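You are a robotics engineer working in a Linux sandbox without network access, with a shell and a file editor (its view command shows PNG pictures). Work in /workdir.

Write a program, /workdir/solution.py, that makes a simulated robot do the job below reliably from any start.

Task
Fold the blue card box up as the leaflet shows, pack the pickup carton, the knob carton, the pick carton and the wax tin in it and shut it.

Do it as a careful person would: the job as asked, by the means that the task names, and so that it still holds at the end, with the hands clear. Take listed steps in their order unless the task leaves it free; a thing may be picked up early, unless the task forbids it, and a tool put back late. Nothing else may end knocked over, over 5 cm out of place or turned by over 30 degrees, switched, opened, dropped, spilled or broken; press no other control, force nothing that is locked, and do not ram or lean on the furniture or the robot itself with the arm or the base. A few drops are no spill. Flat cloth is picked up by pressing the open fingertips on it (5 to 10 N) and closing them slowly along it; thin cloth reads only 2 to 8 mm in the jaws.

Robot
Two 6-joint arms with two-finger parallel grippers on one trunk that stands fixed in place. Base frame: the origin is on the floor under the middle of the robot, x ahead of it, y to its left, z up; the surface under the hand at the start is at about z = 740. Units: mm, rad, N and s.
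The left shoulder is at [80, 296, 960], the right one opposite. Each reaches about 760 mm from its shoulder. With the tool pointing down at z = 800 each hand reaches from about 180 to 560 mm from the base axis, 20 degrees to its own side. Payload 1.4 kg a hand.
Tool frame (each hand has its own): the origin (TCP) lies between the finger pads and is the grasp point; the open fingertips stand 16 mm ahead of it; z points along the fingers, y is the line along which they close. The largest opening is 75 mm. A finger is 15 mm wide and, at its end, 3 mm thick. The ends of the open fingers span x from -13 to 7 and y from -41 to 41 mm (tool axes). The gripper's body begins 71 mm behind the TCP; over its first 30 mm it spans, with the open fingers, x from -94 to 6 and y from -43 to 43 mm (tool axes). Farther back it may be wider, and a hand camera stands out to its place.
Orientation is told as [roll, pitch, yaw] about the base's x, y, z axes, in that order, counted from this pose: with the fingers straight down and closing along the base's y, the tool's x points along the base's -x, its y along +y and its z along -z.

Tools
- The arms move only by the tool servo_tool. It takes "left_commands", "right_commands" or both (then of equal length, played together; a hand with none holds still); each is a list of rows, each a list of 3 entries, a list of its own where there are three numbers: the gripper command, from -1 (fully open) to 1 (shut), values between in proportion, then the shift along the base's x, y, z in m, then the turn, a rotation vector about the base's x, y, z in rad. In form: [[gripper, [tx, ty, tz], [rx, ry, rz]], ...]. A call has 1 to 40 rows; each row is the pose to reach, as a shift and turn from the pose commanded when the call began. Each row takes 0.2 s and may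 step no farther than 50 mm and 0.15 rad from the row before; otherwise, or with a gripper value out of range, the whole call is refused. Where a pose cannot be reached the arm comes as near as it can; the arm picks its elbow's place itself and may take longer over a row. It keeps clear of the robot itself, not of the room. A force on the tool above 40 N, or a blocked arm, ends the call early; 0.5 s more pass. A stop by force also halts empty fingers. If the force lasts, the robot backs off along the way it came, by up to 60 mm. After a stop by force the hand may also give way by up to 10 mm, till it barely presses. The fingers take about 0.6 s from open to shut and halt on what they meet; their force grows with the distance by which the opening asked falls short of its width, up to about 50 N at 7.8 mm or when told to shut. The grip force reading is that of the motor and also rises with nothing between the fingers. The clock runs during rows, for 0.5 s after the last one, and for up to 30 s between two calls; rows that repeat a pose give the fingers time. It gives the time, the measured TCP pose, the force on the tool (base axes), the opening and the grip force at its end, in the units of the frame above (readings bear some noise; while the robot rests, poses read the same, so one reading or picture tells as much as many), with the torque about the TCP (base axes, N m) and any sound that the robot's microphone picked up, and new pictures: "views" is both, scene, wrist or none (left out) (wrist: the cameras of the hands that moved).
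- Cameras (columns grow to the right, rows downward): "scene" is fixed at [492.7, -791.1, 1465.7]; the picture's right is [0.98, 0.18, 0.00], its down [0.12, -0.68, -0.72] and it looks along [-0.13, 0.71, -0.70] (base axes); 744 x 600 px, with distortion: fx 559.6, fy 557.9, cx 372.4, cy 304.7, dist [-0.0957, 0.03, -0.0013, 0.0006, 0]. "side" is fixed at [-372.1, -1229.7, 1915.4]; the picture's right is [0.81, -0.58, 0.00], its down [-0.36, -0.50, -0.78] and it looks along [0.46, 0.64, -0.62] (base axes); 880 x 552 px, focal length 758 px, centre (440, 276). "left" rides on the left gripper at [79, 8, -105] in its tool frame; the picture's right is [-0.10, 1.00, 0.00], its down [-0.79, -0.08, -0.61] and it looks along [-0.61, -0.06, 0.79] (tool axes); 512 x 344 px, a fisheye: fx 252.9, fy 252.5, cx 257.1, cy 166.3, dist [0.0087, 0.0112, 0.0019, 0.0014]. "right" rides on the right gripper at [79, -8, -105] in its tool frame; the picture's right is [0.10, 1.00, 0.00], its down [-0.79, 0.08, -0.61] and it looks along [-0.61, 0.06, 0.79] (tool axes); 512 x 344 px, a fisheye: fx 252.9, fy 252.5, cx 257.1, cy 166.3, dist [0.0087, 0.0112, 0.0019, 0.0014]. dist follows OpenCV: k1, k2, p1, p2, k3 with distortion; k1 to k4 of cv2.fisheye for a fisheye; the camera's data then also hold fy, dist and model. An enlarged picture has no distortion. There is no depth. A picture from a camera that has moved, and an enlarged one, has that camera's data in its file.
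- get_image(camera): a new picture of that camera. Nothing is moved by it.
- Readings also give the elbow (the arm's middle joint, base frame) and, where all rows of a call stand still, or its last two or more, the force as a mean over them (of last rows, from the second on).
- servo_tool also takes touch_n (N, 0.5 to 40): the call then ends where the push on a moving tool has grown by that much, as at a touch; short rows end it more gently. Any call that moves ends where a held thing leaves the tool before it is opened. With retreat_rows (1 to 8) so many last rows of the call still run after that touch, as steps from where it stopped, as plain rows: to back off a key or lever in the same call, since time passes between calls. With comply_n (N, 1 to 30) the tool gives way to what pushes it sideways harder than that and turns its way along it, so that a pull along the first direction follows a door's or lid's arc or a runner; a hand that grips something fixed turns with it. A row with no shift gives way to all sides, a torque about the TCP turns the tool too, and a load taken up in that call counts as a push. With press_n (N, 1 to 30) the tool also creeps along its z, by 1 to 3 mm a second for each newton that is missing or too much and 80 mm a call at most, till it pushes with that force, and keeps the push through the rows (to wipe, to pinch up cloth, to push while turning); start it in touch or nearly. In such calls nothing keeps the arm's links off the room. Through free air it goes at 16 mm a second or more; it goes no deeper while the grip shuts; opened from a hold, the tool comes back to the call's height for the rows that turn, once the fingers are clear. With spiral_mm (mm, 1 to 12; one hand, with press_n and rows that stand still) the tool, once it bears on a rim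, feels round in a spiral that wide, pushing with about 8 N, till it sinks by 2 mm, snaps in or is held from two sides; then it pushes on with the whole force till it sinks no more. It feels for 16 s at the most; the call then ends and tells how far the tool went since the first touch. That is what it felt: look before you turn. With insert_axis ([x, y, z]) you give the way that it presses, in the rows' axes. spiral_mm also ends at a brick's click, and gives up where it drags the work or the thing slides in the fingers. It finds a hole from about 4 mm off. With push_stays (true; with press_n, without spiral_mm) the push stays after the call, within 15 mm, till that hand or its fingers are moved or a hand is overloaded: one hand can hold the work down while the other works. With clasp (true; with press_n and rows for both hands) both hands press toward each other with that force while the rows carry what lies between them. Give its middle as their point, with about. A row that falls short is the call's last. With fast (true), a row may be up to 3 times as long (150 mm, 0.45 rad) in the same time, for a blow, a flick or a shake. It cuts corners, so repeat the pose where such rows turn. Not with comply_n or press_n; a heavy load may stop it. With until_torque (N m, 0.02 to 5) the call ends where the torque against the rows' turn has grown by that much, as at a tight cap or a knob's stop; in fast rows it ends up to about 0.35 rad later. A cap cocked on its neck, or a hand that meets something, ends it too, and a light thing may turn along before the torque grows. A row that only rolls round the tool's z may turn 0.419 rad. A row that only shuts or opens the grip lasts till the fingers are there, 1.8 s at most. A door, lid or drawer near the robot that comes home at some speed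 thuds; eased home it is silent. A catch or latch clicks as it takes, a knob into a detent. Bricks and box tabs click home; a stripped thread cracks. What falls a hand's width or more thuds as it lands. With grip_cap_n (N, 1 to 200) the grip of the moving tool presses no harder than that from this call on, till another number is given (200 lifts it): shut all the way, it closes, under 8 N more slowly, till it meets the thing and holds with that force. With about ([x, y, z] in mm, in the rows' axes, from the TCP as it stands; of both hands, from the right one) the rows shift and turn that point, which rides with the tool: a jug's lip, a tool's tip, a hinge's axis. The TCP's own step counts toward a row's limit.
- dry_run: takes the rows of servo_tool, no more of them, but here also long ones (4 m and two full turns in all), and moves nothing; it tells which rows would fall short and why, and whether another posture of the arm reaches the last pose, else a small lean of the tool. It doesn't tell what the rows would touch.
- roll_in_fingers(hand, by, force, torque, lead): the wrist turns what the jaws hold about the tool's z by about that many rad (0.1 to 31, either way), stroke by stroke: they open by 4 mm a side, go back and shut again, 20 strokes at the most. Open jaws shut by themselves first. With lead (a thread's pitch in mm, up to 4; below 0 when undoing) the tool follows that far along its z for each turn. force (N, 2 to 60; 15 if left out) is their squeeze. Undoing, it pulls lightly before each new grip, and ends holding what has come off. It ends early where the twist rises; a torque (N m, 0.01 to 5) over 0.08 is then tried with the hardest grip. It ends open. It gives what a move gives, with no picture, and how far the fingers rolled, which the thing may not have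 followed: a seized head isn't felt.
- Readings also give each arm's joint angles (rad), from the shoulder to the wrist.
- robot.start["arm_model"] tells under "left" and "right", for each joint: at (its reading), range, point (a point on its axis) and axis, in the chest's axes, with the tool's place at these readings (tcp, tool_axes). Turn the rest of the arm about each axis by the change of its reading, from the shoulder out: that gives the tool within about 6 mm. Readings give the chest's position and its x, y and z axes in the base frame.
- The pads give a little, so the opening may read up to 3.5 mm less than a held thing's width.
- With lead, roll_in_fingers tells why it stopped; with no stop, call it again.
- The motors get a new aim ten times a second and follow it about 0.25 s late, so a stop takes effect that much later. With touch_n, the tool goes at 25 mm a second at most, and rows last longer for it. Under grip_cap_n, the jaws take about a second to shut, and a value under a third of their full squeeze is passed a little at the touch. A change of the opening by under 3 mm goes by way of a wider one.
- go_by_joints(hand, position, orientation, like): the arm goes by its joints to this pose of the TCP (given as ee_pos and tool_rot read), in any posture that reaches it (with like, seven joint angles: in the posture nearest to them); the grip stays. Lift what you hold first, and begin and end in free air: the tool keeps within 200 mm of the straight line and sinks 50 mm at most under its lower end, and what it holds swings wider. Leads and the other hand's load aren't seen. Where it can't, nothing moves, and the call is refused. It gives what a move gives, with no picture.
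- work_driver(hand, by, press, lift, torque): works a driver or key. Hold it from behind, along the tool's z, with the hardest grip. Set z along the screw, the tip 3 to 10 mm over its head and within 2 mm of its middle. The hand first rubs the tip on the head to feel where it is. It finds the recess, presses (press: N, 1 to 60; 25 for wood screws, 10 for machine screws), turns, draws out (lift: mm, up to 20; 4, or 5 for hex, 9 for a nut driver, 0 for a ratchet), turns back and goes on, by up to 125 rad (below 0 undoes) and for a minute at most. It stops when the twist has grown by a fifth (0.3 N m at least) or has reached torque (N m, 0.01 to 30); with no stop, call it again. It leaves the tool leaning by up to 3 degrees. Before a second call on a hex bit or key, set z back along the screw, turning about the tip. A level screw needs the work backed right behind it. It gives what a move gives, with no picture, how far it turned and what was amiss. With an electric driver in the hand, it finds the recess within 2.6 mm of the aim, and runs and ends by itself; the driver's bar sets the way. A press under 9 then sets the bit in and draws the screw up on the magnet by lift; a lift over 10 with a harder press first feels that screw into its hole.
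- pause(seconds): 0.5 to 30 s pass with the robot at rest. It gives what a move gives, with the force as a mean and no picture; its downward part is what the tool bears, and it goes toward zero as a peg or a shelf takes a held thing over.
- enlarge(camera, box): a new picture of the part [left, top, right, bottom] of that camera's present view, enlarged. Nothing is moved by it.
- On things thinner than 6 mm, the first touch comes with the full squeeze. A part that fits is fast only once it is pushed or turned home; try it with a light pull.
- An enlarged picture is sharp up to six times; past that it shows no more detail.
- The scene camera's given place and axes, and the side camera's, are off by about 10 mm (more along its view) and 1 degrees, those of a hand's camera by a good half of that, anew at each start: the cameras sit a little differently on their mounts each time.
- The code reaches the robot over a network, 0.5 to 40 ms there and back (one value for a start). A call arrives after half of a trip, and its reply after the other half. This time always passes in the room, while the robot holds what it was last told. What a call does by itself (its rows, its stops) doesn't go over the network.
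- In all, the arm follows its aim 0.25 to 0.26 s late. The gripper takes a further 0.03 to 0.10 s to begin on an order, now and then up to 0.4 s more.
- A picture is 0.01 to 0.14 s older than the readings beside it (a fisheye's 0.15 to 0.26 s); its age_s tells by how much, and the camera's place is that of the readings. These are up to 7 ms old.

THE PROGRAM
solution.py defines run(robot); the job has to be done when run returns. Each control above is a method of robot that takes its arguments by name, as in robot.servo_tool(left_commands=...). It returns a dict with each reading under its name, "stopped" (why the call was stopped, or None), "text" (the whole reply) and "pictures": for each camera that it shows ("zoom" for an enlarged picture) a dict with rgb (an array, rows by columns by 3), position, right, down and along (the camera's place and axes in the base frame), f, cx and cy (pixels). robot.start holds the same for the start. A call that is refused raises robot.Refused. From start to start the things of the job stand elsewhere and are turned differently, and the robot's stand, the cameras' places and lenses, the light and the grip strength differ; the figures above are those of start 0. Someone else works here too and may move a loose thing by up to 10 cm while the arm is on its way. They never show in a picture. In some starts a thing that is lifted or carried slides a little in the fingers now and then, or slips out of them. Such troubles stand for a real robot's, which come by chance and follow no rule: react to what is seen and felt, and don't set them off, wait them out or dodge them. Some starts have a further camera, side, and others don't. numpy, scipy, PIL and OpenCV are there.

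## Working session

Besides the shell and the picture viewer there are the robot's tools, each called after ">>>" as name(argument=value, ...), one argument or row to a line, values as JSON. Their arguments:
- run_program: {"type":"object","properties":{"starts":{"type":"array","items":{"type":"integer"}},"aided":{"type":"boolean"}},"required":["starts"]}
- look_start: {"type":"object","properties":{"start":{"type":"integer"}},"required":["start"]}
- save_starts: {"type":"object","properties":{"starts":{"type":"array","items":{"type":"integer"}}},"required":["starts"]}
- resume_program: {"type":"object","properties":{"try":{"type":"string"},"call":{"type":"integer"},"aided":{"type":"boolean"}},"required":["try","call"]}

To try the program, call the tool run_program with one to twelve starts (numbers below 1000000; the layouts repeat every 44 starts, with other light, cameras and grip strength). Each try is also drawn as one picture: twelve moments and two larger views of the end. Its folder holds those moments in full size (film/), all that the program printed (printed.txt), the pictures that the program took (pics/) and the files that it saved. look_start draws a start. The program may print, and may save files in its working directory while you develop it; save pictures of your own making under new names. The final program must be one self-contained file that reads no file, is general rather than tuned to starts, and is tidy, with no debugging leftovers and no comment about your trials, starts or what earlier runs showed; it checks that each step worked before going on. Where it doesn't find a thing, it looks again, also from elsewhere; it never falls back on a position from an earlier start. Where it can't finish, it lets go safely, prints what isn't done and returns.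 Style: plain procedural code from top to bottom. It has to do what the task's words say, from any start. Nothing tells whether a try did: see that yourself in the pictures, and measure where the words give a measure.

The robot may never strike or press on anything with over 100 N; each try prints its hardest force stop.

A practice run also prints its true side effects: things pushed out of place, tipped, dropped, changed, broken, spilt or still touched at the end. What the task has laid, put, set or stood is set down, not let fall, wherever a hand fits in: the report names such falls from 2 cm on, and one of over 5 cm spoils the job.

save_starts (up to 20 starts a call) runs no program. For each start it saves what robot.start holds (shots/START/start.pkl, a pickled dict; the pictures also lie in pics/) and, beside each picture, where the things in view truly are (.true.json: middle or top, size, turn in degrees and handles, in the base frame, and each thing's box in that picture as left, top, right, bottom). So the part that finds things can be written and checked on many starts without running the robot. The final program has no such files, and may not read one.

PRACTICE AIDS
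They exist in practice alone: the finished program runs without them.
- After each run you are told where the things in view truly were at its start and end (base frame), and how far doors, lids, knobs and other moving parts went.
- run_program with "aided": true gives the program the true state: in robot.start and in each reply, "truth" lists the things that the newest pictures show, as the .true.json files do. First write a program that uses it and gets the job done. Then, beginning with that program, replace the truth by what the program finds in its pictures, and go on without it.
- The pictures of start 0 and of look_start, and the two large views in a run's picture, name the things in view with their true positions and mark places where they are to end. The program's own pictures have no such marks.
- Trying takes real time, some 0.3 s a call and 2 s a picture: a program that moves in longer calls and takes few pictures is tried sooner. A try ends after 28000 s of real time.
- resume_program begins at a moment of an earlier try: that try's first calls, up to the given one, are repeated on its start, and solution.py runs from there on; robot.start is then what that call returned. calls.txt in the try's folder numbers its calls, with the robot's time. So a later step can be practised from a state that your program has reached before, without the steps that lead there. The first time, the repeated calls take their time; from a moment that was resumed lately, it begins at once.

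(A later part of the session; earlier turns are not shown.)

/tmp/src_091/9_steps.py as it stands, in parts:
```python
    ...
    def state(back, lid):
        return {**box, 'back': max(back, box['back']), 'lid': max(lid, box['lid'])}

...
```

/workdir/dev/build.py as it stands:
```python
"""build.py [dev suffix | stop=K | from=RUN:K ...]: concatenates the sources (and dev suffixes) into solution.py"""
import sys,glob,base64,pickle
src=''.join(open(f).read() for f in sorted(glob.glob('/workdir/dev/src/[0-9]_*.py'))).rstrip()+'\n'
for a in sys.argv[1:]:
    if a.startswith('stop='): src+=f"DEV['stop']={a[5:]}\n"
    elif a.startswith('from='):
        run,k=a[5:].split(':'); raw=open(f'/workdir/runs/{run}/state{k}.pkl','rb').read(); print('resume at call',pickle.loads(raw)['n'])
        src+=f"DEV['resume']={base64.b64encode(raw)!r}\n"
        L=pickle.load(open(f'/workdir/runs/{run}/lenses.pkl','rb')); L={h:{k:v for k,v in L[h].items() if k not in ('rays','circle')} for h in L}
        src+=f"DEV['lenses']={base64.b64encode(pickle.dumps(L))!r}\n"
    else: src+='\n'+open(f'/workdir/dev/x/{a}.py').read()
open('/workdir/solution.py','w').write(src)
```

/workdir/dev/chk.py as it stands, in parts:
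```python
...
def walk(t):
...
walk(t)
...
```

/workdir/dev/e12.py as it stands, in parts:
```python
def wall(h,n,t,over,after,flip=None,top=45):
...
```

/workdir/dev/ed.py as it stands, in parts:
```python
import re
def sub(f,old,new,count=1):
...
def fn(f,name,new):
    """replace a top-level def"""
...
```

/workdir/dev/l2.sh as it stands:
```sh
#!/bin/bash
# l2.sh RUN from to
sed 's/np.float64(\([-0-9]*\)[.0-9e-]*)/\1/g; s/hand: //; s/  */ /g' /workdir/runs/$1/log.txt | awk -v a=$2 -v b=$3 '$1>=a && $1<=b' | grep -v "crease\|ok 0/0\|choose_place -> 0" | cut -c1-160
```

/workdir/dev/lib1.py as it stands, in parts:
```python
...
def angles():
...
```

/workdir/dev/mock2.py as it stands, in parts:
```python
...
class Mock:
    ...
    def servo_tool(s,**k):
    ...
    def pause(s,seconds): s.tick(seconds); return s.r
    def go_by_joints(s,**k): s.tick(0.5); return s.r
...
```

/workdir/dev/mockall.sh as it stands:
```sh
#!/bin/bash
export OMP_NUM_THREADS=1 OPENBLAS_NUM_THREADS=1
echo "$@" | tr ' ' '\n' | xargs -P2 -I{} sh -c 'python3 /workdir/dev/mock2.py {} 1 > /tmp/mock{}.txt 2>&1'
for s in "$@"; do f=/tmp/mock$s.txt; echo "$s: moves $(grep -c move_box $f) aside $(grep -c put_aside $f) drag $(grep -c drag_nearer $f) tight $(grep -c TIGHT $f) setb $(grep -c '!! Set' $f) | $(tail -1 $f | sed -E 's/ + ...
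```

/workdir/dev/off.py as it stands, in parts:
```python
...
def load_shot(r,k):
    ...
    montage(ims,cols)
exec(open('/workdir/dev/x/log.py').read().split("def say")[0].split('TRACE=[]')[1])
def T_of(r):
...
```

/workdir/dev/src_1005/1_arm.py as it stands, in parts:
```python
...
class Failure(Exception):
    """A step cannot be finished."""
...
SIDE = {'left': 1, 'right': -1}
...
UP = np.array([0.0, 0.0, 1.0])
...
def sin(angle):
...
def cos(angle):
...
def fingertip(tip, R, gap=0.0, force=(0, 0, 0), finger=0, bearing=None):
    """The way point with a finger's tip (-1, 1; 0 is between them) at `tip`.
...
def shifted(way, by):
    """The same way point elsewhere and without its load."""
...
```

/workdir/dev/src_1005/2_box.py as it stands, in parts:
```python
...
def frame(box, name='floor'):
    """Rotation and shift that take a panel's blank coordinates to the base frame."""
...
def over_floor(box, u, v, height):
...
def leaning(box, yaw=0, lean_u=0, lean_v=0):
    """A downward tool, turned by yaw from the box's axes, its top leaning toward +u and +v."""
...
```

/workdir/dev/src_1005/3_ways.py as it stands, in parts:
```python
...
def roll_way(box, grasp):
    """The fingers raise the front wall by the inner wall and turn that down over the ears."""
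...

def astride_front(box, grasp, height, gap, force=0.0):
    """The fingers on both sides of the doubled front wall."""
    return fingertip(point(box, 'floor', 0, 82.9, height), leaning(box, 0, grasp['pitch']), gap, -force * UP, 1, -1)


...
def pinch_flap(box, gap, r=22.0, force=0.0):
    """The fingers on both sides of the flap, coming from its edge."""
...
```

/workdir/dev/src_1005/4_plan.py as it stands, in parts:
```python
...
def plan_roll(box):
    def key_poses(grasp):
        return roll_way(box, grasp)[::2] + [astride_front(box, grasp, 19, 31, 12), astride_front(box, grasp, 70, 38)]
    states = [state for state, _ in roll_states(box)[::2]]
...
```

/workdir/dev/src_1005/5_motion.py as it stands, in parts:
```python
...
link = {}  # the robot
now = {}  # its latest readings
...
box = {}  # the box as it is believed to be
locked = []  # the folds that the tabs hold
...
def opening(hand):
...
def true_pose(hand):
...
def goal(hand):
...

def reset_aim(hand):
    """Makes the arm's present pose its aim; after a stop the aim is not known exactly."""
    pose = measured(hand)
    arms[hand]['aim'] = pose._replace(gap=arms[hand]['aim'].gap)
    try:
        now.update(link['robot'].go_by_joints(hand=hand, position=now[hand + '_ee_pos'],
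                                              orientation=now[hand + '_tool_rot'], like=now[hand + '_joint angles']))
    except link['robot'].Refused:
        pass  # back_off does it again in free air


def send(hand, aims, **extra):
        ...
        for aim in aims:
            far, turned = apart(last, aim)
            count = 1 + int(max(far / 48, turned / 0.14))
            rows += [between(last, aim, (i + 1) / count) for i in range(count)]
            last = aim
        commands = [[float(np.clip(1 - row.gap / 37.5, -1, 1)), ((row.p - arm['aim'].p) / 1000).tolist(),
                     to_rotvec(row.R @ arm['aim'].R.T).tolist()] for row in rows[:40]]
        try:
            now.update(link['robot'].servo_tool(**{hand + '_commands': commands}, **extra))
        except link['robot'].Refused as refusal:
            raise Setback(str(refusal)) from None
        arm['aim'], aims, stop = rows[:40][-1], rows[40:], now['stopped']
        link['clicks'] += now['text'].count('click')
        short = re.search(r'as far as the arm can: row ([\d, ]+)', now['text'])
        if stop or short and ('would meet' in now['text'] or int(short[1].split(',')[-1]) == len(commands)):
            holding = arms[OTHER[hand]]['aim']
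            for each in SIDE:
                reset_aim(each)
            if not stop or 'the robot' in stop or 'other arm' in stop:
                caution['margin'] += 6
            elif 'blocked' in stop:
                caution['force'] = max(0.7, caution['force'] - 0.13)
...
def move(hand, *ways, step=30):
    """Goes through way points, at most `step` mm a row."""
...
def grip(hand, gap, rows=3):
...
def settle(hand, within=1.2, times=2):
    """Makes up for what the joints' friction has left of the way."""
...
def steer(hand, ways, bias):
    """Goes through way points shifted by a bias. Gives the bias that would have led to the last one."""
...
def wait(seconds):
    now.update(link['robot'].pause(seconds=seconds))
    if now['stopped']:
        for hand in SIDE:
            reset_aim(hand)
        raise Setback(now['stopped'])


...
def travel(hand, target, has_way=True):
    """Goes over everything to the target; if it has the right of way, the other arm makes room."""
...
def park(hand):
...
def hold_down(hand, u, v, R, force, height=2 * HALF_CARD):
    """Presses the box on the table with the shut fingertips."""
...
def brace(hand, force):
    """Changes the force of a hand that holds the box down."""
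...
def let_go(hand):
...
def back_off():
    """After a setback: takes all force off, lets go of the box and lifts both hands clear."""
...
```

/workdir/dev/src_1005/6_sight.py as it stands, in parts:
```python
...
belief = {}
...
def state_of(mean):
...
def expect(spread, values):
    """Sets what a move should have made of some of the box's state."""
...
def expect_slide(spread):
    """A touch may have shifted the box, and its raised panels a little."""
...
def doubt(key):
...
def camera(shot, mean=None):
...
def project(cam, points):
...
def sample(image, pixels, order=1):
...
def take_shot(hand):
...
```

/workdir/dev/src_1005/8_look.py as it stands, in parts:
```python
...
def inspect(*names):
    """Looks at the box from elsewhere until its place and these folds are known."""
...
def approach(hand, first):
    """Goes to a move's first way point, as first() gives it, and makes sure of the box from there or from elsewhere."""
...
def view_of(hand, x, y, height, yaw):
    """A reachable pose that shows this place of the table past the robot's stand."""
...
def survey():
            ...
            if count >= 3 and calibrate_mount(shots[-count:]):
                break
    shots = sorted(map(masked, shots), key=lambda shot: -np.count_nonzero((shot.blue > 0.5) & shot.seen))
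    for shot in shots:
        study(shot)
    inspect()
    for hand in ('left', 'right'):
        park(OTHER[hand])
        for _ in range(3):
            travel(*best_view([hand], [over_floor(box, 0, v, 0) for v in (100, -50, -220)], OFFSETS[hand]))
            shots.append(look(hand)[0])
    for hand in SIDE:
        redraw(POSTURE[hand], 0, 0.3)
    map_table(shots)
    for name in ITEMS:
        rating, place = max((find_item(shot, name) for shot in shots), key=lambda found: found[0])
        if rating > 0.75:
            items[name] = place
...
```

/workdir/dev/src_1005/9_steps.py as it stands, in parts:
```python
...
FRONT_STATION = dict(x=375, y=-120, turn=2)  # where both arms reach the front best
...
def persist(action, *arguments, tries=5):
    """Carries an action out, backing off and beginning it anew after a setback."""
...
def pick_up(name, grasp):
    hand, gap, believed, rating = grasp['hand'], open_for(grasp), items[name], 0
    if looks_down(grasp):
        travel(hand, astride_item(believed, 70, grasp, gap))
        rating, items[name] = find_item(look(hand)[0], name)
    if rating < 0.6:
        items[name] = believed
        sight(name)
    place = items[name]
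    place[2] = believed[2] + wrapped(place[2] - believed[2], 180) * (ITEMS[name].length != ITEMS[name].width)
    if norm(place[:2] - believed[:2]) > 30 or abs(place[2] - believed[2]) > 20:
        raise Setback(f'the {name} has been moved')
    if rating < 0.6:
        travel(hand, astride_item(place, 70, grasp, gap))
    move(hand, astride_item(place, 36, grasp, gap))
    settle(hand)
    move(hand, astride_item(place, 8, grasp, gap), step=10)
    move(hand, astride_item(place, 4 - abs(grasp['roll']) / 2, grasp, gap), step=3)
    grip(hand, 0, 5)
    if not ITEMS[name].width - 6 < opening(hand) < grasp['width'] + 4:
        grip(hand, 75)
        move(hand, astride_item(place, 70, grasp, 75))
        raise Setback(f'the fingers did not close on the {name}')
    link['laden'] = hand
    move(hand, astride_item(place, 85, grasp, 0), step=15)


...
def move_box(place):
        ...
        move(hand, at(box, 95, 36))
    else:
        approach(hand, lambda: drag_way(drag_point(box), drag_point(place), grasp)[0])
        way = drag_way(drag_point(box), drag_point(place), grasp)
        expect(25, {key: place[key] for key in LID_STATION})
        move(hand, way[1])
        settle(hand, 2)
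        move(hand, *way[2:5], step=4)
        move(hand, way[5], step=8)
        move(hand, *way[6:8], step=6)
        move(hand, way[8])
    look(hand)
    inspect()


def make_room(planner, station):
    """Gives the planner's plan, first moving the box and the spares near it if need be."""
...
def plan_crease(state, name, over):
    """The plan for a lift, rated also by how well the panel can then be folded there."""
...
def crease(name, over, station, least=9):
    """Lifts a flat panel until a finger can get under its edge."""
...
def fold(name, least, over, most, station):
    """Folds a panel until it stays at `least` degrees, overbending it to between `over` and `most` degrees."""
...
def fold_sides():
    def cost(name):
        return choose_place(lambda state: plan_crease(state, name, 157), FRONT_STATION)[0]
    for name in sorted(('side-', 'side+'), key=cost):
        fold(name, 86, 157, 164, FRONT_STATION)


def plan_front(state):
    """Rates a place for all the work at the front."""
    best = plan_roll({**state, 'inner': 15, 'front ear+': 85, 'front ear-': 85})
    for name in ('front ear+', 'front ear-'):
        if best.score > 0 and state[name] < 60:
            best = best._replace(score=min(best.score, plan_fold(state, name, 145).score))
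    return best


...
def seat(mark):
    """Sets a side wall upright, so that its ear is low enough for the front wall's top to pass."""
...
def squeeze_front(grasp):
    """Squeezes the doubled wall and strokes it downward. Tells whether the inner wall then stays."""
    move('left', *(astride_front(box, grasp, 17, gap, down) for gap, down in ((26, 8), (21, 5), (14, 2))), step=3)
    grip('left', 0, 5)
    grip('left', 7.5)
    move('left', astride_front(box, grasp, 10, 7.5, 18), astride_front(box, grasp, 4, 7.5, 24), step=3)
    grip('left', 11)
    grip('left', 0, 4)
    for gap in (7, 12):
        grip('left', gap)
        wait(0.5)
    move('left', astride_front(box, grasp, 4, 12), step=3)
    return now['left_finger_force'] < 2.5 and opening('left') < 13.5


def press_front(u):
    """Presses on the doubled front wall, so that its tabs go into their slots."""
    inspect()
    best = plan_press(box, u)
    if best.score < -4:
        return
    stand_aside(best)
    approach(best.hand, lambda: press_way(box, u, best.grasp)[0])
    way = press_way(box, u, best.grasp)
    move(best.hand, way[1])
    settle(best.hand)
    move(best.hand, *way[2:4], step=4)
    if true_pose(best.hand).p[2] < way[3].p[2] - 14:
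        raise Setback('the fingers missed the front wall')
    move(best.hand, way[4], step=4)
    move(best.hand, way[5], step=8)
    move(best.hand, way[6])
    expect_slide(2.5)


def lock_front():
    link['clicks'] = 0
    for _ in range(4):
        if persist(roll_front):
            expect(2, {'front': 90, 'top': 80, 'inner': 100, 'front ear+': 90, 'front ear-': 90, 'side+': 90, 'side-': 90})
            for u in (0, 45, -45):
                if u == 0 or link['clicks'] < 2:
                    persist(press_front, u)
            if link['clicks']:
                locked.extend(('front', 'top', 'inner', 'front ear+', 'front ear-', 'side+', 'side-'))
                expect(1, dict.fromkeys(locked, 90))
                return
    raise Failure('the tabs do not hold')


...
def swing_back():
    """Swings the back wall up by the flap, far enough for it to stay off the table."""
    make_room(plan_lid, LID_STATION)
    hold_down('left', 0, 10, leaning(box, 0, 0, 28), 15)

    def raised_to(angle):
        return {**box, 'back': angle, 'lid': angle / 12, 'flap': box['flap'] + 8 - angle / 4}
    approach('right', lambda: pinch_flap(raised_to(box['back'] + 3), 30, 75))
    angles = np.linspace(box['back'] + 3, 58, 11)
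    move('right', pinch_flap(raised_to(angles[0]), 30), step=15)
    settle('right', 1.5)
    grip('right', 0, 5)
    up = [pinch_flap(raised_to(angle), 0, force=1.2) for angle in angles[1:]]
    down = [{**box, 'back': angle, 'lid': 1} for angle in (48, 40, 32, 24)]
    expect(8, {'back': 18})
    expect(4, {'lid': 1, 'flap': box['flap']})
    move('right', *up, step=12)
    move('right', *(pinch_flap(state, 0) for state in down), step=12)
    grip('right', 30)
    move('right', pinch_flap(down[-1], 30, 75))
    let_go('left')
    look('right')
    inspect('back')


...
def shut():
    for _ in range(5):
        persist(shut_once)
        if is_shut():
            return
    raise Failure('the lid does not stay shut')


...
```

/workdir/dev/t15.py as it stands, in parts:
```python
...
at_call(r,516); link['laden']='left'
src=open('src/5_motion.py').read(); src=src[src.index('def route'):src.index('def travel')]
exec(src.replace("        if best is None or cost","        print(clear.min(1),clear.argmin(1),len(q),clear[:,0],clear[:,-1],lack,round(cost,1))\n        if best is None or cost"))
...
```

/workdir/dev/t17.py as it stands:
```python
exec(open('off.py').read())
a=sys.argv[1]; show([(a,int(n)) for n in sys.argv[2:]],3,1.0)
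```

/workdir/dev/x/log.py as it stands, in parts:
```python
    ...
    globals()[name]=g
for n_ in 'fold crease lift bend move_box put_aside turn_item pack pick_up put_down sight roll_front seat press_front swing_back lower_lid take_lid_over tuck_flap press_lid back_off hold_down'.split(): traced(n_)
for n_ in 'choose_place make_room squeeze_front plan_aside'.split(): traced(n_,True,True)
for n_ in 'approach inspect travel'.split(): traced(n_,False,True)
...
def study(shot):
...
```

```bash
cd /workdir/dev; python3 t4.py 104_start21 635 677 | grep " r " | cut -c1-112; python3 t4.py 104_start21 586 589 | cut -c1-112; python3 t4.py 104_start20 626 638 | grep " r " | cut -c1-112; grep -h -A14 "swing_back" ../runs/10[23]*/log.txt | grep -E "BW=" | sed 's/  */ /g'| cut -c1-120; grep -h -B1 "== 6" ../runs/10[234]*/log.txt | grep look | sed 's/  */ /g'| cut -c1-120
```

```text
635 r 1 goal [ 369.1 -357.6   81.2] true [ 368.8 -356.7   80.8] z [-0.05, 0.42, -0.91] gap 30 armdist 325 15,38 
636 r 4 goal [ 368.4 -336.4   33.2] true [ 371.  -344.9   39.3] z [-0.05, 0.39, -0.92] gap 30 armdist 313 21,38 
637 r 1 goal [ 368.4 -336.4   33.2] true [ 371.2 -347.9   34.7] z [-0.05, 0.38, -0.92] gap 30 armdist 315 21,38 
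638 r 1 goal [ 368.4 -336.4   33.2] true [ 370.8 -349.8   30.5] z [-0.05, 0.37, -0.93] gap 30 armdist 316 21,38 
639 r 5 goal [ 368.4 -336.4   33.2] true [ 364.6 -329.8   25.9] z [-0.07, 0.43, -0.9] gap 0 armdist 306 15,18 
640 r 20 goal [ 351.8 -212.7  203.2] true [ 350.8 -205.6  202.9] z [0.05, -0.33, -0.94] gap 0 armdist 134 9,20 
641 r 14 goal [ 365.3 -312.8  109.4] true [ 364.2 -312.1  110.3] z [-0.02, 0.18, -0.98] gap 0 armdist 267 8,20 
642 r 3 goal [ 365.3 -312.8  109.4] true [ 364.5 -312.6  109. ] z [-0.02, 0.18, -0.98] gap 30 armdist 267 8,20 
643 r 2 goal [ 366.6 -322.5  161.5] true [ 368.  -319.8  159.3] z [-0.03, 0.19, -0.98] gap 30 armdist 283 8,50 
645 r 1 goal [ 366.6 -322.5  161.5] true [ 367.8 -319.8  159.5] z [-0.03, 0.19, -0.98] gap 30 armdist 279 8,20 
650 r 8 goal [ 371.5 -372.2   74.5] true [ 370.6 -372.7   75.2] z [-0.07, 0.57, -0.82] gap 30 armdist 344 15,38 
651 r 1 goal [ 371.5 -372.2   74.5] true [ 370.4 -372.4   74.6] z [-0.07, 0.57, -0.82] gap 30 armdist 343 15,38 
652 r 4 goal [ 368.2 -342.3   30.9] true [ 369.1 -350.    37.7] z [-0.07, 0.57, -0.82] gap 30 armdist 320 21,38 
653 r 1 goal [ 368.2 -342.3   30.9] true [ 369.6 -353.7   28.8] z [-0.07, 0.55, -0.83] gap 30 armdist 322 21,38 
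654 r 1 goal [ 368.2 -342.3   30.9] true [ 369.3 -354.5   26.4] z [-0.07, 0.55, -0.83] gap 30 armdist 323 21,38 
655 r 5 goal [ 368.2 -342.3   30.9] true [ 370.8 -364.5   22.8] z [-0.07, 0.51, -0.86] gap 0 armdist 345 21,38 
656 r 20 goal [ 352.1 -218.9  204.4] true [ 350.8 -212.5  204.4] z [0.02, -0.14, -0.99] gap 0 armdist 162 9,20 
657 r 14 goal [ 365.2 -319.   108.2] true [ 364.5 -319.6  108.3] z [-0.05, 0.37, -0.93] gap 0 armdist 294 8,20 
658 r 3 goal [ 365.2 -319.   108.2] true [ 365.7 -320.1  107.8] z [-0.05, 0.37, -0.93] gap 30 armdist 285 15,38 
659 r 2 goal [ 367.7 -338.6  157.4] true [ 367.  -337.8  159.2] z [-0.05, 0.37, -0.93] gap 30 armdist 311 15,38 
661 r 1 goal [ 367.7 -338.6  157.4] true [ 367.3 -338.6  160. ] z [-0.05, 0.37, -0.93] gap 30 armdist 310 15,38 
668 r 3 goal [ 370.5 -367.    74.1] true [ 371.1 -367.8   74.6] z [-0.06, 0.5, -0.86] gap 30 armdist 338 15,38 
669 r 1 goal [ 370.5 -367.    74.1] true [ 370.9 -367.7   74.3] z [-0.06, 0.5, -0.86] gap 30 armdist 338 15,38 
670 r 4 goal [ 367.7 -340.5   29.2] true [ 368.1 -340.    28.7] z [-0.07, 0.5, -0.86] gap 30 armdist 308 21,38 
671 r 5 goal [ 367.7 -340.5   29.2] true [ 367.9 -339.9   27.6] z [-0.06, 0.5, -0.86] gap 2 armdist 320 21,38 
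672 r 20 goal [ 351.7 -216.3  203.7] true [ 352.2 -216.4  204.8] z [0.04, -0.28, -0.96] gap 2 armdist 151 9,20 
673 r 14 goal [ 364.6 -316.6  109. ] true [ 365.1 -318.9  106.8] z [-0.03, 0.24, -0.97] gap 2 armdist 280 8,20 
674 r 3 goal [ 364.6 -316.6  109. ] true [ 364.9 -318.7  106.7] z [-0.03, 0.24, -0.97] gap 30 armdist 280 8,20 
675 r 2 goal [ 366.3 -330.   160.3] true [ 363.9 -329.9  160.2] z [-0.04, 0.25, -0.97] gap 30 armdist 300 8,50 
677 r 1 goal [ 366.3 -330.   160.3] true [ 363.6 -329.9  161.1] z [-0.04, 0.25, -0.97] gap 30 armdist 300 8,50 
586 l 1 goal [ 379.7 -221.2   48. ] true [ 379.5 -225.    50.4] z [0.24, -0.41, -0.88] gap 0 armdist 116 8,47 
587 l 2 goal [ 379.8 -221.2   10. ] true [ 379.1 -222.1    9.9] z [0.23, -0.41, -0.88] gap 0 armdist 132 8,41 
588 l 9 goal [ 379.8 -221.2    1. ] true [ 380.9 -226.7    7. ] z [0.25, -0.42, -0.87] gap 0 armdist 132 8,38 st
629 r 6 goal [ 372.2 -381.5   81.3] true [ 374.  -381.3   81.8] z [-0.05, 0.39, -0.92] gap 30 armdist 317 15,38 
630 r 1 goal [ 372.2 -381.5   81.3] true [ 374.  -381.1   81.5] z [-0.05, 0.39, -0.92] gap 30 armdist 317 15,38 
631 r 4 goal [ 370.9 -360.5   32.7] true [ 371.5 -360.6   32.4] z [-0.05, 0.39, -0.92] gap 30 armdist 292 21,38 
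632 r 5 goal [ 370.9 -360.5   32.7] true [ 369.7 -361.3   29.8] z [-0.06, 0.39, -0.92] gap 2 armdist 304 15,18 
633 r 20 goal [ 353.  -236.8  203. ] true [ 352.4 -240.2  203.8] z [0.05, -0.38, -0.92] gap 2 armdist 132 9,20 
634 r 14 goal [ 367.5 -336.7  109.5] true [ 366.9 -340.   107.6] z [-0.02, 0.14, -0.99] gap 2 armdist 257 8,20 
635 r 3 goal [ 367.5 -336.7  109.5] true [ 368.1 -338.8  107.9] z [-0.02, 0.15, -0.99] gap 30 armdist 258 8,20 
636 r 2 goal [ 368.7 -345.   161.8] true [ 367.3 -345.4  161.2] z [-0.03, 0.16, -0.99] gap 30 armdist 274 8,50 
638 r 1 goal [ 368.7 -345.   161.8] true [ 367.5 -345.6  161.4] z [-0.03, 0.16, -0.99] gap 30 armdist 274 8,20 
 498 993 look#77r ok 125/142 368(+7) -68(+5) 11(+1) BW=15 LID=-0 FL=57/56
 645 1164 look#103r ok 126/142 370(-4) -63(-7) 8(-1) WT=90/83 IW=90/96 BW=14 LID=-0 FL=56/54
 506 924 look#76r ok 133/149 369(-4) -63(-6) 8(-0) WT=90/87 BW=13 LID=-0 FL=55/53
 911 1561 look#117r ok 123/138 372(-9) -69(-12) 9(-2) BW=15 LID=1 FL=57/56
 538 979 look#86r ok 113/149 371(-14) -71(+1) 10(+1) WT=90/85 IW=90/94 BW=14 LID=-0 FL=57/56
 592 1078 look#90r ok 126/142 367(-6) -64(-9) 8(-1) BW=14 LID=0 FL=56/54
 456 891 look#70r ok 125/142 369(+14) -65(-9) 8(-1) WT=90/82 IW=90/98 BW=15 LID=-0 FL=56/55
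 483 960 look#74r ok 104/107 366(+5) -66(+6) 11(+1) FL=57/56
 617 1107 look#98r ok 93/101 386(-7) -67(-6) 8(-1) IW=90/96 FL=56/54
 478 868 look#71r ok 59/60 383(-4) -75(-5) 13(-1) FL=56/53
 896 1529 look#114r ok 83/87 370(-11) -67(-11) 9(-2) FL=57/56
 523 947 look#83r ok 78/80 370(-15) -70(+2) 10(+1) IW=90/94 FL=58/56
 564 1023 look#85r ok 89/89 379(-6) -96(-8) 23(-1) FL=57/54
 441 859 look#67r ok 98/110 367(+12) -64(-9) 8(-1) IW=90/98 FL=57/55
 612 1105 look#99r ok 63/65 380 -93 23 FL=56
 616 1114 look#84r ok 107/114 381 -69 -0 FL=54
 493 929 look#77r ok 84/92 383 -39 -2 FL=59
```

```bash
cd /workdir/dev; python3 t17.py 104_start21 84 88 89 91 92 94; cp /tmp/m.png /tmp/m1.png
```

```text
(no output)
```

View /tmp/m1.png

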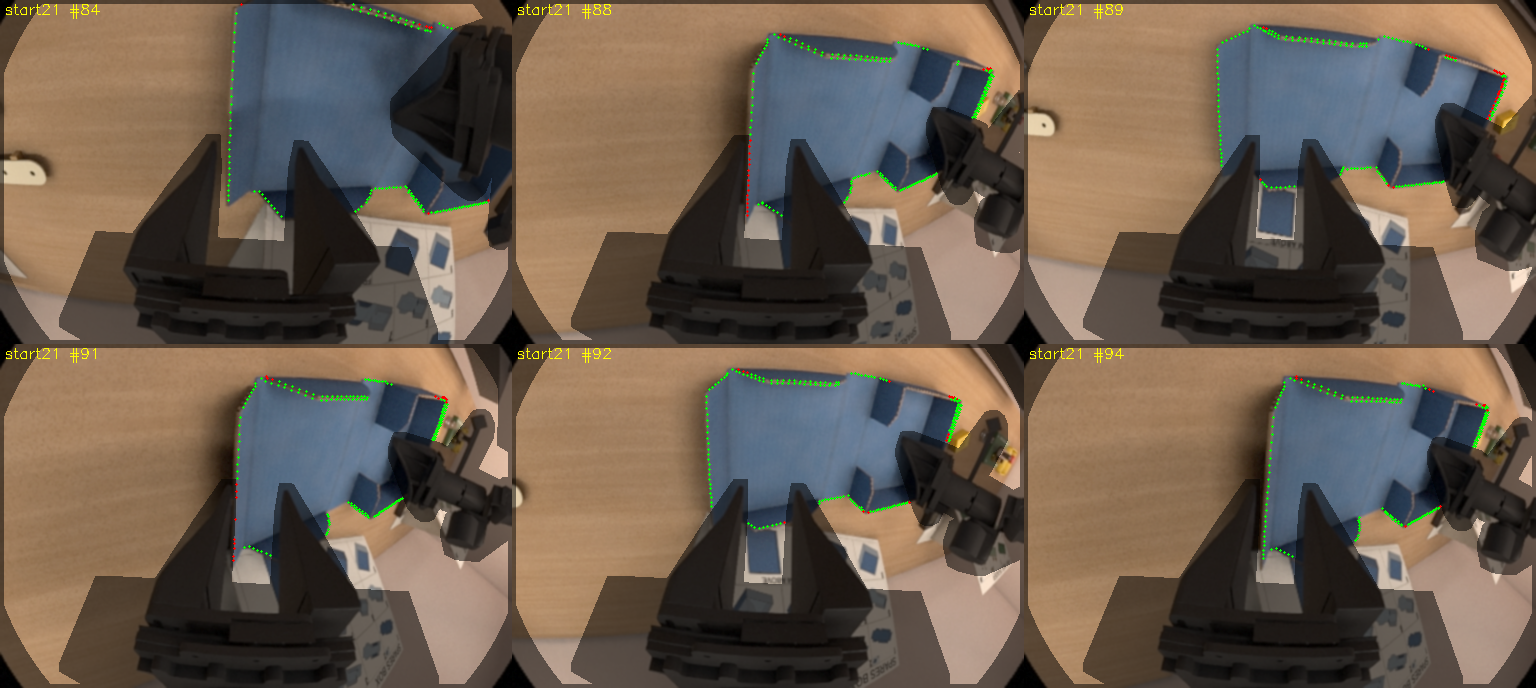

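```bash
cd /workdir/dev; cat > /tmp/e.py <<'EOF'
exec(open('/workdir/dev/ed.py').read())
sub('3_ways','''def astride_front(''','''def is_rolled(box):
    """Whether the inner wall has been turned over before."""
    return box['top'] + box['inner'] > 85


def reroll_way(box, grasp):
    """The outer finger sets a sprung front wall upright, and the inner one comes down on the inner wall."""
    start = np.clip(box['front'] - 8, 20, 45)
    out, high = 81.4 + 53 * cos(start), 53 * sin(start)
    return [fingertip(over_floor(box, 0, v, height), leaning(box, 0, grasp['pitch'], lean), gap,
                      -frame(box)[0] @ [0, inward, down], 1)
            for v, height, lean, gap, inward, down in (
                (out + 18, high + 40, 28, 68, 0, 0), (out + 14, high - 6, 28, 68, 0, 0), (out + 2, high - 4, 28, 68, 1, 0),
                (94, 40, 28, 68, 4, 0), (83, 41, 28, 68, 6, 0), (83, 41, 24, 38, 6, 0), (83, 37, 8, 34, 5, 5))]


def astride_front(''')
sub('4_plan','''        return roll_way(box, grasp)[::2] + [astride_front(box, grasp, 19, 31, 12), astride_front(box, grasp, 70, 38)]''',
'''        way = reroll_way(box, grasp) if is_rolled(box) else roll_way(box, grasp)[::2]
        return way + [astride_front(box, grasp, 19, 31, 12), astride_front(box, grasp, 70, 38)]''')
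sub('9_steps',"""    best = plan_roll({**state, 'inner': 15, 'front ear+': 85, 'front ear-': 85})""",
"""    best = plan_roll({**state, 'inner': max(state['inner'], 15), 'front ear+': 85, 'front ear-': 85})""")
fn('9_steps','roll_front','''
def turn_over(grasp):
    """The left hand raises the front wall by the inner wall and turns that down over the ears."""
    ahead = frame(box)[0][:, 1]
    approach('left', lambda: shifted(roll_way(box, grasp)[0], 10 * ahead + 40 * UP))
    way = roll_way(box, grasp)
    move('left', shifted(way[0], 10 * ahead))
    settle('left', 2, 1)
    expect(20, {'front': 70, 'inner': 60})
    expect(2, {'top': 55})
    move('left', *way[:7], step=10)
    brace('right', 3 * ahead - 18 * UP)
    for pose in way[7:]:
        move('left', pose, step=10)


def turn_over_again(grasp):
    """The left hand gathers a front wall that has sprung open."""
    approach('left', lambda: reroll_way(box, grasp)[0])
    way = reroll_way(box, grasp)
    move('left', way[1], step=12)
    settle('left', 2, 1)
    expect(20, {'front': 60, 'inner': 65})
    brace('right', 3 * frame(box)[0][:, 1] - 18 * UP)
    move('left', *way[2:], step=7)


def roll_front():
    """Doubles the front wall over the ears and squeezes it, so that its tabs catch."""
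    inspect('front', 'inner')
    again = is_rolled(box)
    if box['front'] < 10 and not again:
        crease('inner', None, FRONT_STATION, 7)
    best = make_room(plan_front, FRONT_STATION)
    if box['front'] < 10:
        for mark in '+-':
            seat(mark)
    (u, v), R = best.hold
    grasp = best.grasp
    hold_down('right', u, v, R, 14)
    (turn_over_again if again else turn_over)(grasp)
    move('left', astride_front(box, grasp, 26, 32, 9), step=5)
    for down in (12, 16, 20):
        move('left', astride_front(box, grasp, 18, 32, down), step=4)
        if true_pose('left').p[2] < goal('left').p[2] + 6:
            break
    let_go('right')
    move('right', shifted(goal('right'), 60 * UP - 90 * frame(box)[0][:, 1]))
    for _ in range(2):
        if squeeze_front(grasp):
            break
    grip('left', 75, 4)
    move('left', shifted(goal('left'), 75 * UP))
    expect_slide(8)
''')
sub('9_steps',"""    return now['left_finger_force'] < 2.5 and opening('left') < 13.5""","""    return now['left_finger_force'] < 1.6 and opening('left') < 13.5""")
sub('9_steps','''def press_front(u):
    """Presses on the doubled front wall, so that its tabs go into their slots."""
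    inspect()
''','''def front_stands():
    """Looks whether the doubled wall stands, or has sprung open so that card covers the table before it."""
    travel('left', view_of('left', *over_floor(box, 0, 105, 0)[:2], 250, box['turn']))
    shot = take_shot('left')
    pixels = project(camera(shot), np.array([over_floor(box, u, 107, 45) for u in range(-80, 81, 8)]))
    seen = sample(shot.seen, pixels, 0) > 0
    stands = np.count_nonzero(sample(shot.blue, pixels)[seen] > 0.5) <= seen.sum() / 2
    if stands:
        expect(2, {'front': 90, 'top': 80, 'inner': 100, 'front ear+': 90, 'front ear-': 90, 'side+': 90, 'side-': 90})
    else:
        expect(10, {'front': 50, 'inner': 62})
        expect(2, {'top': 55})
    return stands


def press_front(u):
    """Presses on the doubled front wall, so that its tabs go into their slots."""
    if not front_stands():
        return
    inspect()
''')
fn('9_steps','lock_front','''
def lock_front():
    link['clicks'] = 0
    for _ in range(5):
        persist(roll_front)
        for u in (0, 45, -45):
            if u == 0 or link['clicks'] < 2 and box['front'] > 75:
                persist(press_front, u)
        if link['clicks'] and box['front'] > 75:
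            locked.extend(('front', 'top', 'inner', 'front ear+', 'front ear-', 'side+', 'side-'))
            expect(1, dict.fromkeys(locked, 90))
            return
    raise Failure('the tabs do not hold')
''')
sub('9_steps','''        move(hand, way[5], step=8)
        move(hand, *way[6:8], step=6)''','''        steer(hand, way[5:6], steer(hand, way[5:6], np.zeros(3)) * [1, 1, 0])
        move(hand, *way[6:8], step=6)''')
sub('9_steps','''plan_crease(state, name, 157)''','''plan_crease(state, name, 163)''')
sub('9_steps','''fold(name, 86, 157, 164, FRONT_STATION)''','''fold(name, 89, 163, 164, FRONT_STATION)''')
sub('9_steps','''    approach('right', lambda: pinch_flap(raised_to(box['back'] + 3), 30, 75))''','''    approach('right', lambda: pinch_flap(raised_to(box['back'] + 3), 48, 75))''')
sub('9_steps','''    move('right', pinch_flap(raised_to(angles[0]), 30), step=15)''','''    move('right', pinch_flap(raised_to(angles[0]), 48), step=15)''')
sub('9_steps','''    for _ in range(3):
        persist(swing_back)''','''    for _ in range(5):
        persist(swing_back)''')
sub('9_steps','''        grip(hand, 75)
        back_off()
    for hand in SIDE:
        park(hand)''','''        grip(hand, 75)
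    back_off()
    for hand in SIDE:
        park(hand)''')
sub('/workdir/dev/x/log.py','choose_place make_room squeeze_front plan_aside','choose_place make_room squeeze_front plan_aside front_stands')
sub('/workdir/dev/x/log.py','roll_front seat press_front','roll_front turn_over_again seat press_front')
EOF
python3 /tmp/e.py; python3 build.py log; python3 chk.py; cat > t21.py <<'EOF'
exec(open('off.py').read())
import inspect as I
print(I.getsource) if 0 else None
for r,n in (('104_start23',55),('104_start23',56),('104_start23',57),('104_start23',58),('104_start23',59),('103_start15',45),('104_start23',73)):
    shot,D=load_shot(r,n)[:2]
    box.update(state_of(belief['mean']))
    pixels = project(camera(shot), np.array([over_floor(box, u, 107, 45) for u in range(-80, 81, 8)]))
    seen = sample(shot.seen, pixels, 0) > 0
    print(r,n,seen.sum(),np.count_nonzero(sample(shot.blue, pixels)[seen] > 0.5),((camera(shot).position-frame(box)[1])@frame(box)[0]).round())
    if '23' in r and n<60:
        expect(10, {'front': 50, 'inner': 62}); expect(2, {'top': 55}); expect_slide(5)
        print('   ',study(shot),{k:(round(box[k]),round(doubt(k),1)) for k in ('x','y','front','top','inner','side-','side+','front ear-','front ear+')})
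EOF
sed -n 20,36p off.py; python3 t21.py
```

```text
unused: ['run'] lines 2671
    return im
def montage(ims,cols,path='/tmp/m.png'):
    ims=list(ims)
    while len(ims)%cols: ims.append(ims[0]*0)
    cv2.imwrite(path,np.vstack([np.hstack(ims[i:i+cols]) for i in range(0,len(ims),cols)])[...,::-1])
def rundir(r): return glob.glob(f'/workdir/runs/{r}*')[0] if not os.path.isdir(f'/workdir/runs/{r}') else f'/workdir/runs/{r}'
def load_shot(r,k):
    d=rundir(r); S=pickle.load(open(f'{d}/shot{k:03d}.pkl','rb'))
    if lenses.get('_r')!=d: lenses.update(pickle.load(open(f'{d}/lenses.pkl','rb'))); lenses['_r']=d
    belief.update({a:b.copy() for a,b in S['belief'].items()}); box.update(state_of(belief['mean'])); room.update(S['room'])
    s=Shot(*S['shot']); s=s._replace(others=np.vstack([s.others[:1]]*3+[s.others]+[s.others[-1:]]*(len(BALLS)-3-len(s.others))) if len(s.others)<len(BALLS) else s.others); lenses[s.hand].pop('wood',None)
    if S['wood'] is not None: lenses[s.hand]['wood']=S['wood']
    for h in SIDE: arms[h]=dict(goal=Way(np.zeros(3),np.eye(3),0,S['load']),offset=np.zeros(6),hold=None)
    return coloured_shot(s._replace(rgb=s.rgb.astype(np.float32))),S
def label(im,t):
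    cv2.putText(im,t,(4,14),0,0.5,(255,255,0),1); return im
def show(pairs,cols=3,k=1.0,again=False):
104_start23 55 15 14 [-184.  -51.  200.]
    True {'x': (397, np.float64(2.4)), 'y': (-114, np.float64(2.6)), 'front': (50, np.float64(10.0)), 'top': (55, np.float64(2.0)), 'inner': (48, np.float64(4.4)), 'side-': (86, np.float64(1.0)), 'side+': (91, np.float64(1.3)), 'front ear-': (90, np.float64(1.6)), 'front ear+': (90, np.float64(2.0))}
104_start23 56 14 14 [-89.  33. 196.]
    True {'x': (400, np.float64(2.7)), 'y': (-118, np.float64(2.5)), 'front': (50, np.float64(10.0)), 'top': (55, np.float64(2.0)), 'inner': (62, np.float64(10.0)), 'side-': (85, np.float64(1.8)), 'side+': (89, np.float64(0.9)), 'front ear-': (93, np.float64(1.2)), 'front ear+': (92, np.float64(0.9))}
104_start23 57 19 19 [-39.  12. 207.]
    True {'x': (396, np.float64(2.3)), 'y': (-114, np.float64(2.7)), 'front': (50, np.float64(10.0)), 'top': (55, np.float64(2.0)), 'inner': (52, np.float64(2.4)), 'side-': (86, np.float64(2.3)), 'side+': (91, np.float64(0.6)), 'front ear-': (90, np.float64(2.1)), 'front ear+': (89, np.float64(1.2))}
104_start23 58 8 8 [-117.   36.  208.]
    True {'x': (395, np.float64(2.7)), 'y': (-115, np.float64(2.5)), 'front': (48, np.float64(1.7)), 'top': (55, np.float64(2.0)), 'inner': (55, np.float64(3.2)), 'side-': (86, np.float64(0.6)), 'side+': (91, np.float64(0.9)), 'front ear-': (91, np.float64(2.4)), 'front ear+': (94, np.float64(1.0))}
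104_start23 59 14 14 [-89.  71. 209.]
    True {'x': (394, np.float64(3.0)), 'y': (-116, np.float64(2.9)), 'front': (50, np.float64(10.0)), 'top': (55, np.float64(2.0)), 'inner': (52, np.float64(2.7)), 'side-': (84, np.float64(2.2)), 'side+': (91, np.float64(0.9)), 'front ear-': (92, np.float64(2.4)), 'front ear+': (91, np.float64(2.4))}
103_start15 45 15 0 [-85.  79. 214.]
104_start23 73 6 6 [-169.  -26.  303.]
```

```bash
cd /workdir/dev; cat > /tmp/e.py <<'EOF'
exec(open('/workdir/dev/ed.py').read())
sub('5_motion','''def reset_aim(hand):''','''def take_note(reply):
    now.update(reply)
    link['clicks'] += reply['text'].count('click')


def reset_aim(hand):''')
sub('5_motion','''        now.update(link['robot'].go_by_joints(hand=hand, position=now[hand + '_ee_pos'],
                                              orientation''','''        take_note(link['robot'].go_by_joints(hand=hand, position=now[hand + '_ee_pos'],
                                             orientation''')
sub('5_motion','''            now.update(link['robot'].servo_tool(''','''            take_note(link['robot'].servo_tool(''')
sub('5_motion','''        link['clicks'] += now['text'].count('click')
''','')
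sub('5_motion','''    now.update(link['robot'].pause(''','''    take_note(link['robot'].pause(''')
sub('9_steps','''    link['clicks'] = 0
    for _ in range(5):
        persist(roll_front)''','''    for _ in range(5):
        link['clicks'] = 0
        persist(roll_front)''')
EOF
python3 /tmp/e.py; cat > x/spring.py <<'EOF'
_sq=squeeze_front; _n=[0]
def squeeze_front(grasp):
    _n[0]+=1
    if _n[0]<=SPRINGS:
        move('left', *(astride_front(box, grasp, 17, gap, down) for gap, down in ((26, 8), (21, 5))), step=3)
        return True
    return _sq(grasp)
SPRINGS=1
EOF
cat build.py; python3 build.py log; ./mockall.sh 3 10; grep -A22 "== 3" /tmp/mock3.txt | cut -c1-120
```

```text
"""build.py [dev suffix | stop=K | from=RUN:K ...]: concatenates the sources (and dev suffixes) into solution.py"""
import sys,glob,base64,pickle
src=''.join(open(f).read() for f in sorted(glob.glob('/workdir/dev/src/[0-9]_*.py'))).rstrip()+'\n'
for a in sys.argv[1:]:
    if a.startswith('stop='): src+=f"DEV['stop']={a[5:]}\n"
    elif a.startswith('from='):
        run,k=a[5:].split(':'); raw=open(f'/workdir/runs/{run}/state{k}.pkl','rb').read(); print('resume at call',pickle.loads(raw)['n'])
        src+=f"DEV['resume']={base64.b64encode(raw)!r}\n"
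        L=pickle.load(open(f'/workdir/runs/{run}/lenses.pkl','rb')); L={h:{k:v for k,v in L[h].items() if k not in ('rays','circle')} for h in L}
        src+=f"DEV['lenses']={base64.b64encode(pickle.dumps(L))!r}\n"
    else: src+='\n'+open(f'/workdir/dev/x/{a}.py').read()
open('/workdir/solution.py','w').write(src)
3: moves 5 aside 2 drag 0 tight 1 setb 0 |  516 977 DONE cpu 51
10: moves 2 aside 3 drag 0 tight 0 setb 0 |  502 963 DONE cpu 57
 167   324 == 3 the front wall cpu 29
 167   324 roll_front
 167   324  crease inner None (375 -120 2) 7
 167   324    choose_place -> 0 (390 -120 2) 0s
 167   324   make_room -> P(16 {hand: left, pitch: -6} (0, -50)) 0s
 167   324  seat +
 173   340  seat -
 179   356  hold_down right 0 -50 . 14
 212   406   squeeze_front -> True 0s
 214   409 press_front 0
 216   410   TEXT click, click
 216   410   front_stands -> True 0s
 226   428 == 4 the back ears cpu 30
 226   428 fold back ear+ 83 150 162 (368 -60 8)
 226   428  bend back ear+ 150 (368 -60 8)
 226   428     choose_place -> 0 (390 -120 2) 0s
 226   428    make_room -> P(17 {hand: right, yaw: 0, lean: 20, pitch: -30} (0, 15)) 0s
 226   428   hold_down left 0 15 . 14
 241   460 fold back ear- 83 150 162 (368 -60 8)
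 241   460  bend back ear- 150 (368 -60 8)
 241   460     choose_place -> 0 (390 -120 2) 0s
 241   460    make_room -> P(13 {hand: right, yaw: 0, lean: 20, pitch: 0} (30, 15)) 1s
 241   460   hold_down left 30 15 . 14
```

```bash
cd /workdir/dev; python3 build.py log spring from=104_start23:3 stop=4
```

```text
resume at call 283
```

>>> resume_program(
  try="104_start23",
  call=283,
  aided=true,
)

```text
start 23: the program ran to its end; ended at 682 s after 104 calls; force stops 0; side effects: none; picture: runs/105_start23/film.png
truly, at the start (base frame, mm): blue card box middle [456.0, -82.0, 741.0], turned -179.0 degrees; pickup carton middle [438.0, 179.0, 753.0], turned -84.0 degrees; blue card box inside top [456.0, -84.0, 743.0], turned -179.0 degrees; knob carton middle [548.0, 185.0, 752.0], turned -165.0 degrees; pick carton middle [345.0, 159.0, 749.0], turned -126.0 degrees; wax tin middle [675.0, 149.0, 749.0], turned 91.0 degrees; blue card box right side middle [328.0, -84.0, 741.0], turned to -0.0 degrees (shut 90.0, open 0.0); new roller middle [388.0, 310.0, 758.0], turned -70.0 degrees; blue card box right back ear middle [330.0, -192.0, 741.0], turned to 0.0 degrees (shut 90.0, open 0.0); blue card box right front ear middle [327.0, 23.0, 741.0], turned to -0.0 degrees (shut 90.0, open 0.0); crank middle [403.0, 435.0, 805.0], turned -90.0 degrees; blue card box back wall middle [458.0, -191.0, 741.0], turned to 0.0 degrees (shut 90.0, open 0.0); blue card box right lid wing middle [342.0, -299.0, 741.0], turned to 0.0 degrees (shut 90.0, open 0.0); blue card box front wall middle [455.0, 26.0, 741.0], turned to -0.0 degrees (shut 90.0, open 0.0); red thumb nut middle [403.0, 470.0, 813.0], turned -90.0 degrees; small black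 nut middle [426.0, 437.0, 779.0], turned -90.0 degrees
truly, at the end (base frame, mm): blue card box middle [395.0, -124.0, 742.0], turned 179.0 degrees; pickup carton middle [438.0, 179.0, 753.0], turned -84.0 degrees; blue card box inside top [395.0, -126.0, 743.0], turned 179.0 degrees; knob carton middle [548.0, 185.0, 752.0], turned -165.0 degrees; pick carton middle [345.0, 159.0, 749.0], turned -126.0 degrees; wax tin middle [675.0, 149.0, 749.0], turned 91.0 degrees; red thumb nut middle [403.0, 470.0, 813.0], turned -90.0 degrees; crank middle [403.0, 435.0, 805.0], turned -90.0 degrees; white spacer middle [403.0, 470.0, 802.0], turned -93.0 degrees; small black nut middle [426.0, 437.0, 779.0], turned -90.0 degrees; rusty roller middle [403.0, 470.0, 778.0], turned -90.0 degrees; blue card box right lid wing middle [274.0, -337.0, 742.0], turned to 0.2 degrees (shut 90.0, open 0.0); brass guide roller middle [426.0, 437.0, 767.0], turned -90.0 degrees; new roller middle [388.0, 310.0, 758.0], turned -70.0 degrees; blue card box lid flap middle [391.0, -434.0, 742.0], turned to 0.0 degrees (shut 90.0, open 0.0); brass guide roller middle [426.0, 503.0, 767.0], turned -90.0 degrees
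truly, parts that move: blue card box right side turns from 90 (shut) to 0 (open) degrees: -0 at the start, -0 to 143.6 on the way, 89.4 at the end; blue card box right back ear turns from 90 (shut) to 0 (open) degrees: 0 at the start, -16.4 to 0.3 on the way, -3.4 at the end; blue card box right front ear turns from 90 (shut) to 0 (open) degrees: -0 at the start, -16.1 to 160.4 on the way, 89.6 at the end; blue card box back wall turns from 90 (shut) to 0 (open) degrees: 0 at the start, -0.5 to 0.3 on the way, -0.1 at the end; blue card box right lid wing turns from 90 (shut) to 0 (open) degrees: 0 at the start, 0 to 0.2 on the way, 0.2 at the end; blue card box front wall turns from 90 (shut) to 0 (open) degrees: -0 at the start, -0.5 to 90.6 on the way, 89.5 at the end; blue card box lid flap turns from 90 (shut) to 0 (open) degrees: -0 at the start, -0 to -0 on the way, 0 at the end; blue card box lid turns from 90 (shut) to 0 (open) degrees: -0 at the start, -0.3 to 0.1 on the way, 0.1 at the end
reached 4
```

```bash
cd /workdir/dev; ./l2.sh 105_start23 283 500; python3 t20.py 105_start23 | cut -c1-150
```

```text
 283 519 == 3 the front wall cpu 0
 283 519 roll_front
 283 519 make_room -> P(19 {left, pitch: -6} (0, -50)) 0s
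 283 519 seat +
 286 528 look#51r ok 89/90 389(+2) -119(+8) 2(+2)
 290 534 seat -
 293 544 look#52l ok 113/122 389(-2) -120(+7) 2(+3) S+=92/92
 297 550 hold_down right 0 -50 . 14
 300 560 look#53r ok 104/106 390(-1) -119(+8) 2(+3) FE-=88/85
 304 567 look#54l ok 65/72 391(+0) -119(+8) 1(+2) FE-=88/85
 321 588 STOP stopped in row 3 (left hand): the held thing left the tool; the commanded pose is now the measured one
 322 590 STOP stopped (left hand): the held thing left the tool; the commanded pose is now the measured one
 327 596 press_front 0
 329 598 front_stands -> False 0s
 329 598 roll_front
 331 602 look#55l ok 80/97 395(+2) -117(+9) 1(+2) FW=50?/50 WT=55/52 IW=62?/47 S+=90/90
 333 606 look#56l ok 104/105 395(+2) -117(+9) 1(+2) FW=51/50 IW=44/47
 333 606 make_room -> P(12 {left, pitch: -6} (-30, -50)) 1s
 333 606 hold_down right -30 -50 . 14
 335 609 look#57r ok 109/122 396(+3) -117(+9) 1(+2)
 339 614 turn_over_again {left, pitch: -6}
 341 616 look#58l ok 64/68 397(+4) -117(+9) 1(+2)
 346 623 STOP stopped in row 3 (left hand): the held thing left the tool; the commanded pose is now the measured one
 354 633 STOP stopped in row 5 (left hand): the held thing left the tool; the commanded pose is now the measured one
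 361 640 TEXT 03], [0.0, 1.0, 0.0], [-0.0003, 0.0, 1.0]] heard: click, click
 368 652 squeeze_front -> True 0s
 370 654 press_front 0
 372 656 front_stands -> True 0s
 374 660 look#59r ok 229/232 399(+4) -115(+9) 1(+2)
 376 664 look#60l ok 58/91 399(+4) -115(+9) 1(+2)
 381 672 back_off
105_start23 ['squeeze_front', '->', 'True']
345 goal [-0. 66. 38.] g34 5N tip [-1. 63. 40.] lean 9 gap 34.4 ff 2.8 front=91 top=60 inner=62 side-=86 side+=90 
346 goal [ 0. 67. 26.] g32 9N tip [-2. 66. 28.] lean 6 gap 34.6 ff 0.1 front=87 top=74 inner=66 side-=88 side+=90 
350 goal [ 0. 67. 26.] g32 9N tip [-6. 72.  3.] lean -2 gap 32.2 ff 0.4 front=88 top=82 inner=77 side-=89 side+=90 
351 goal [ 0. 67. 18.] g32 12N tip [-6. 72.  2.] lean -2 gap 32.1 ff 0.1 front=88 top=82 inner=77 side-=89 side+=90 
354 goal [ 0. 76. 17.] g14 2N tip [-4. 75.  6.] lean -0 gap 17.1 ff 0.1 front=90 top=70 inner=107 side-=88 side+=90 
358 goal [ 0. 76. 17.] g14 2N tip [-3. 80.  7.] lean -1 gap 14.0 ff 0.5 front=90 top=70 inner=107 side-=88 side+=90 
359 goal [ 0. 76. 17.] g0 2N tip [-3. 80.  7.] lean -1 gap 8.4 ff 57.0 front=90 top=75 inner=106 side-=89 side+=89 
360 goal [ 0. 76. 17.] g8 2N tip [-3. 80.  7.] lean -1 gap 9.0 ff 14.7 front=90 top=75 inner=105 side-=89 side+=89 
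361 goal [ 0. 79.  4.] g8 24N tip [-6. 82. -2.] lean -1 gap 9.1 ff 15.4 front=90 top=80 inner=100 side-=89 side+=89 CLICK
362 goal [ 0. 79.  4.] g11 24N tip [-5. 82. -2.] lean 0 gap 10.8 ff 0.3 front=90 top=80 inner=100 side-=89 side+=89 
363 goal [ 0. 79.  4.] g0 24N tip [-6. 82. -2.] lean 0 gap 8.5 ff 56.8 front=90 top=80 inner=100 side-=89 side+=89 
364 goal [ 0. 79.  4.] g7 24N tip [-5. 82. -2.] lean 0 gap 8.8 ff 19.2 front=90 top=80 inner=100 side-=89 side+=89 
365 goal [ 0. 79.  4.] g7 24N tip [-5. 82. -2.] lean 0 gap 8.8 ff 19.3 front=90 top=80 inner=100 side-=89 side+=89 
366 goal [ 0. 79.  4.] g12 24N tip [-5. 83. -2.] lean 0 gap 12.0 ff 0.8 front=90 top=80 inner=100 side-=89 side+=89 
367 goal [ 0. 79.  4.] g12 24N tip [-5. 83. -2.] lean 0 gap 11.9 ff 0.6 front=90 top=80 inner=100 side-=89 side+=89 
368 goal [ 0. 77.  4.] g12 -0N tip [-2. 79.  5.] lean 0 gap 11.8 ff 0.0 front=90 top=80 inner=99 side-=89 side+=89 
369 goal [ 0. 77.  4.] g75 -0N tip [-0. 79.  5.] lean -0 gap 75.0 ff 0.1 front=90 top=80 inner=99 side-=89 side+=89 
370 goal [ 0. 77. 79.] g75 -0N tip [ 1. 79. 77.] lean -0 gap 75.0 ff 0.1 front=90 top=80 inner=99 side-=89 
```

```bash
cd /workdir/dev; cp -r src src_1105; python3 build.py log
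```

```text
(no output)
```

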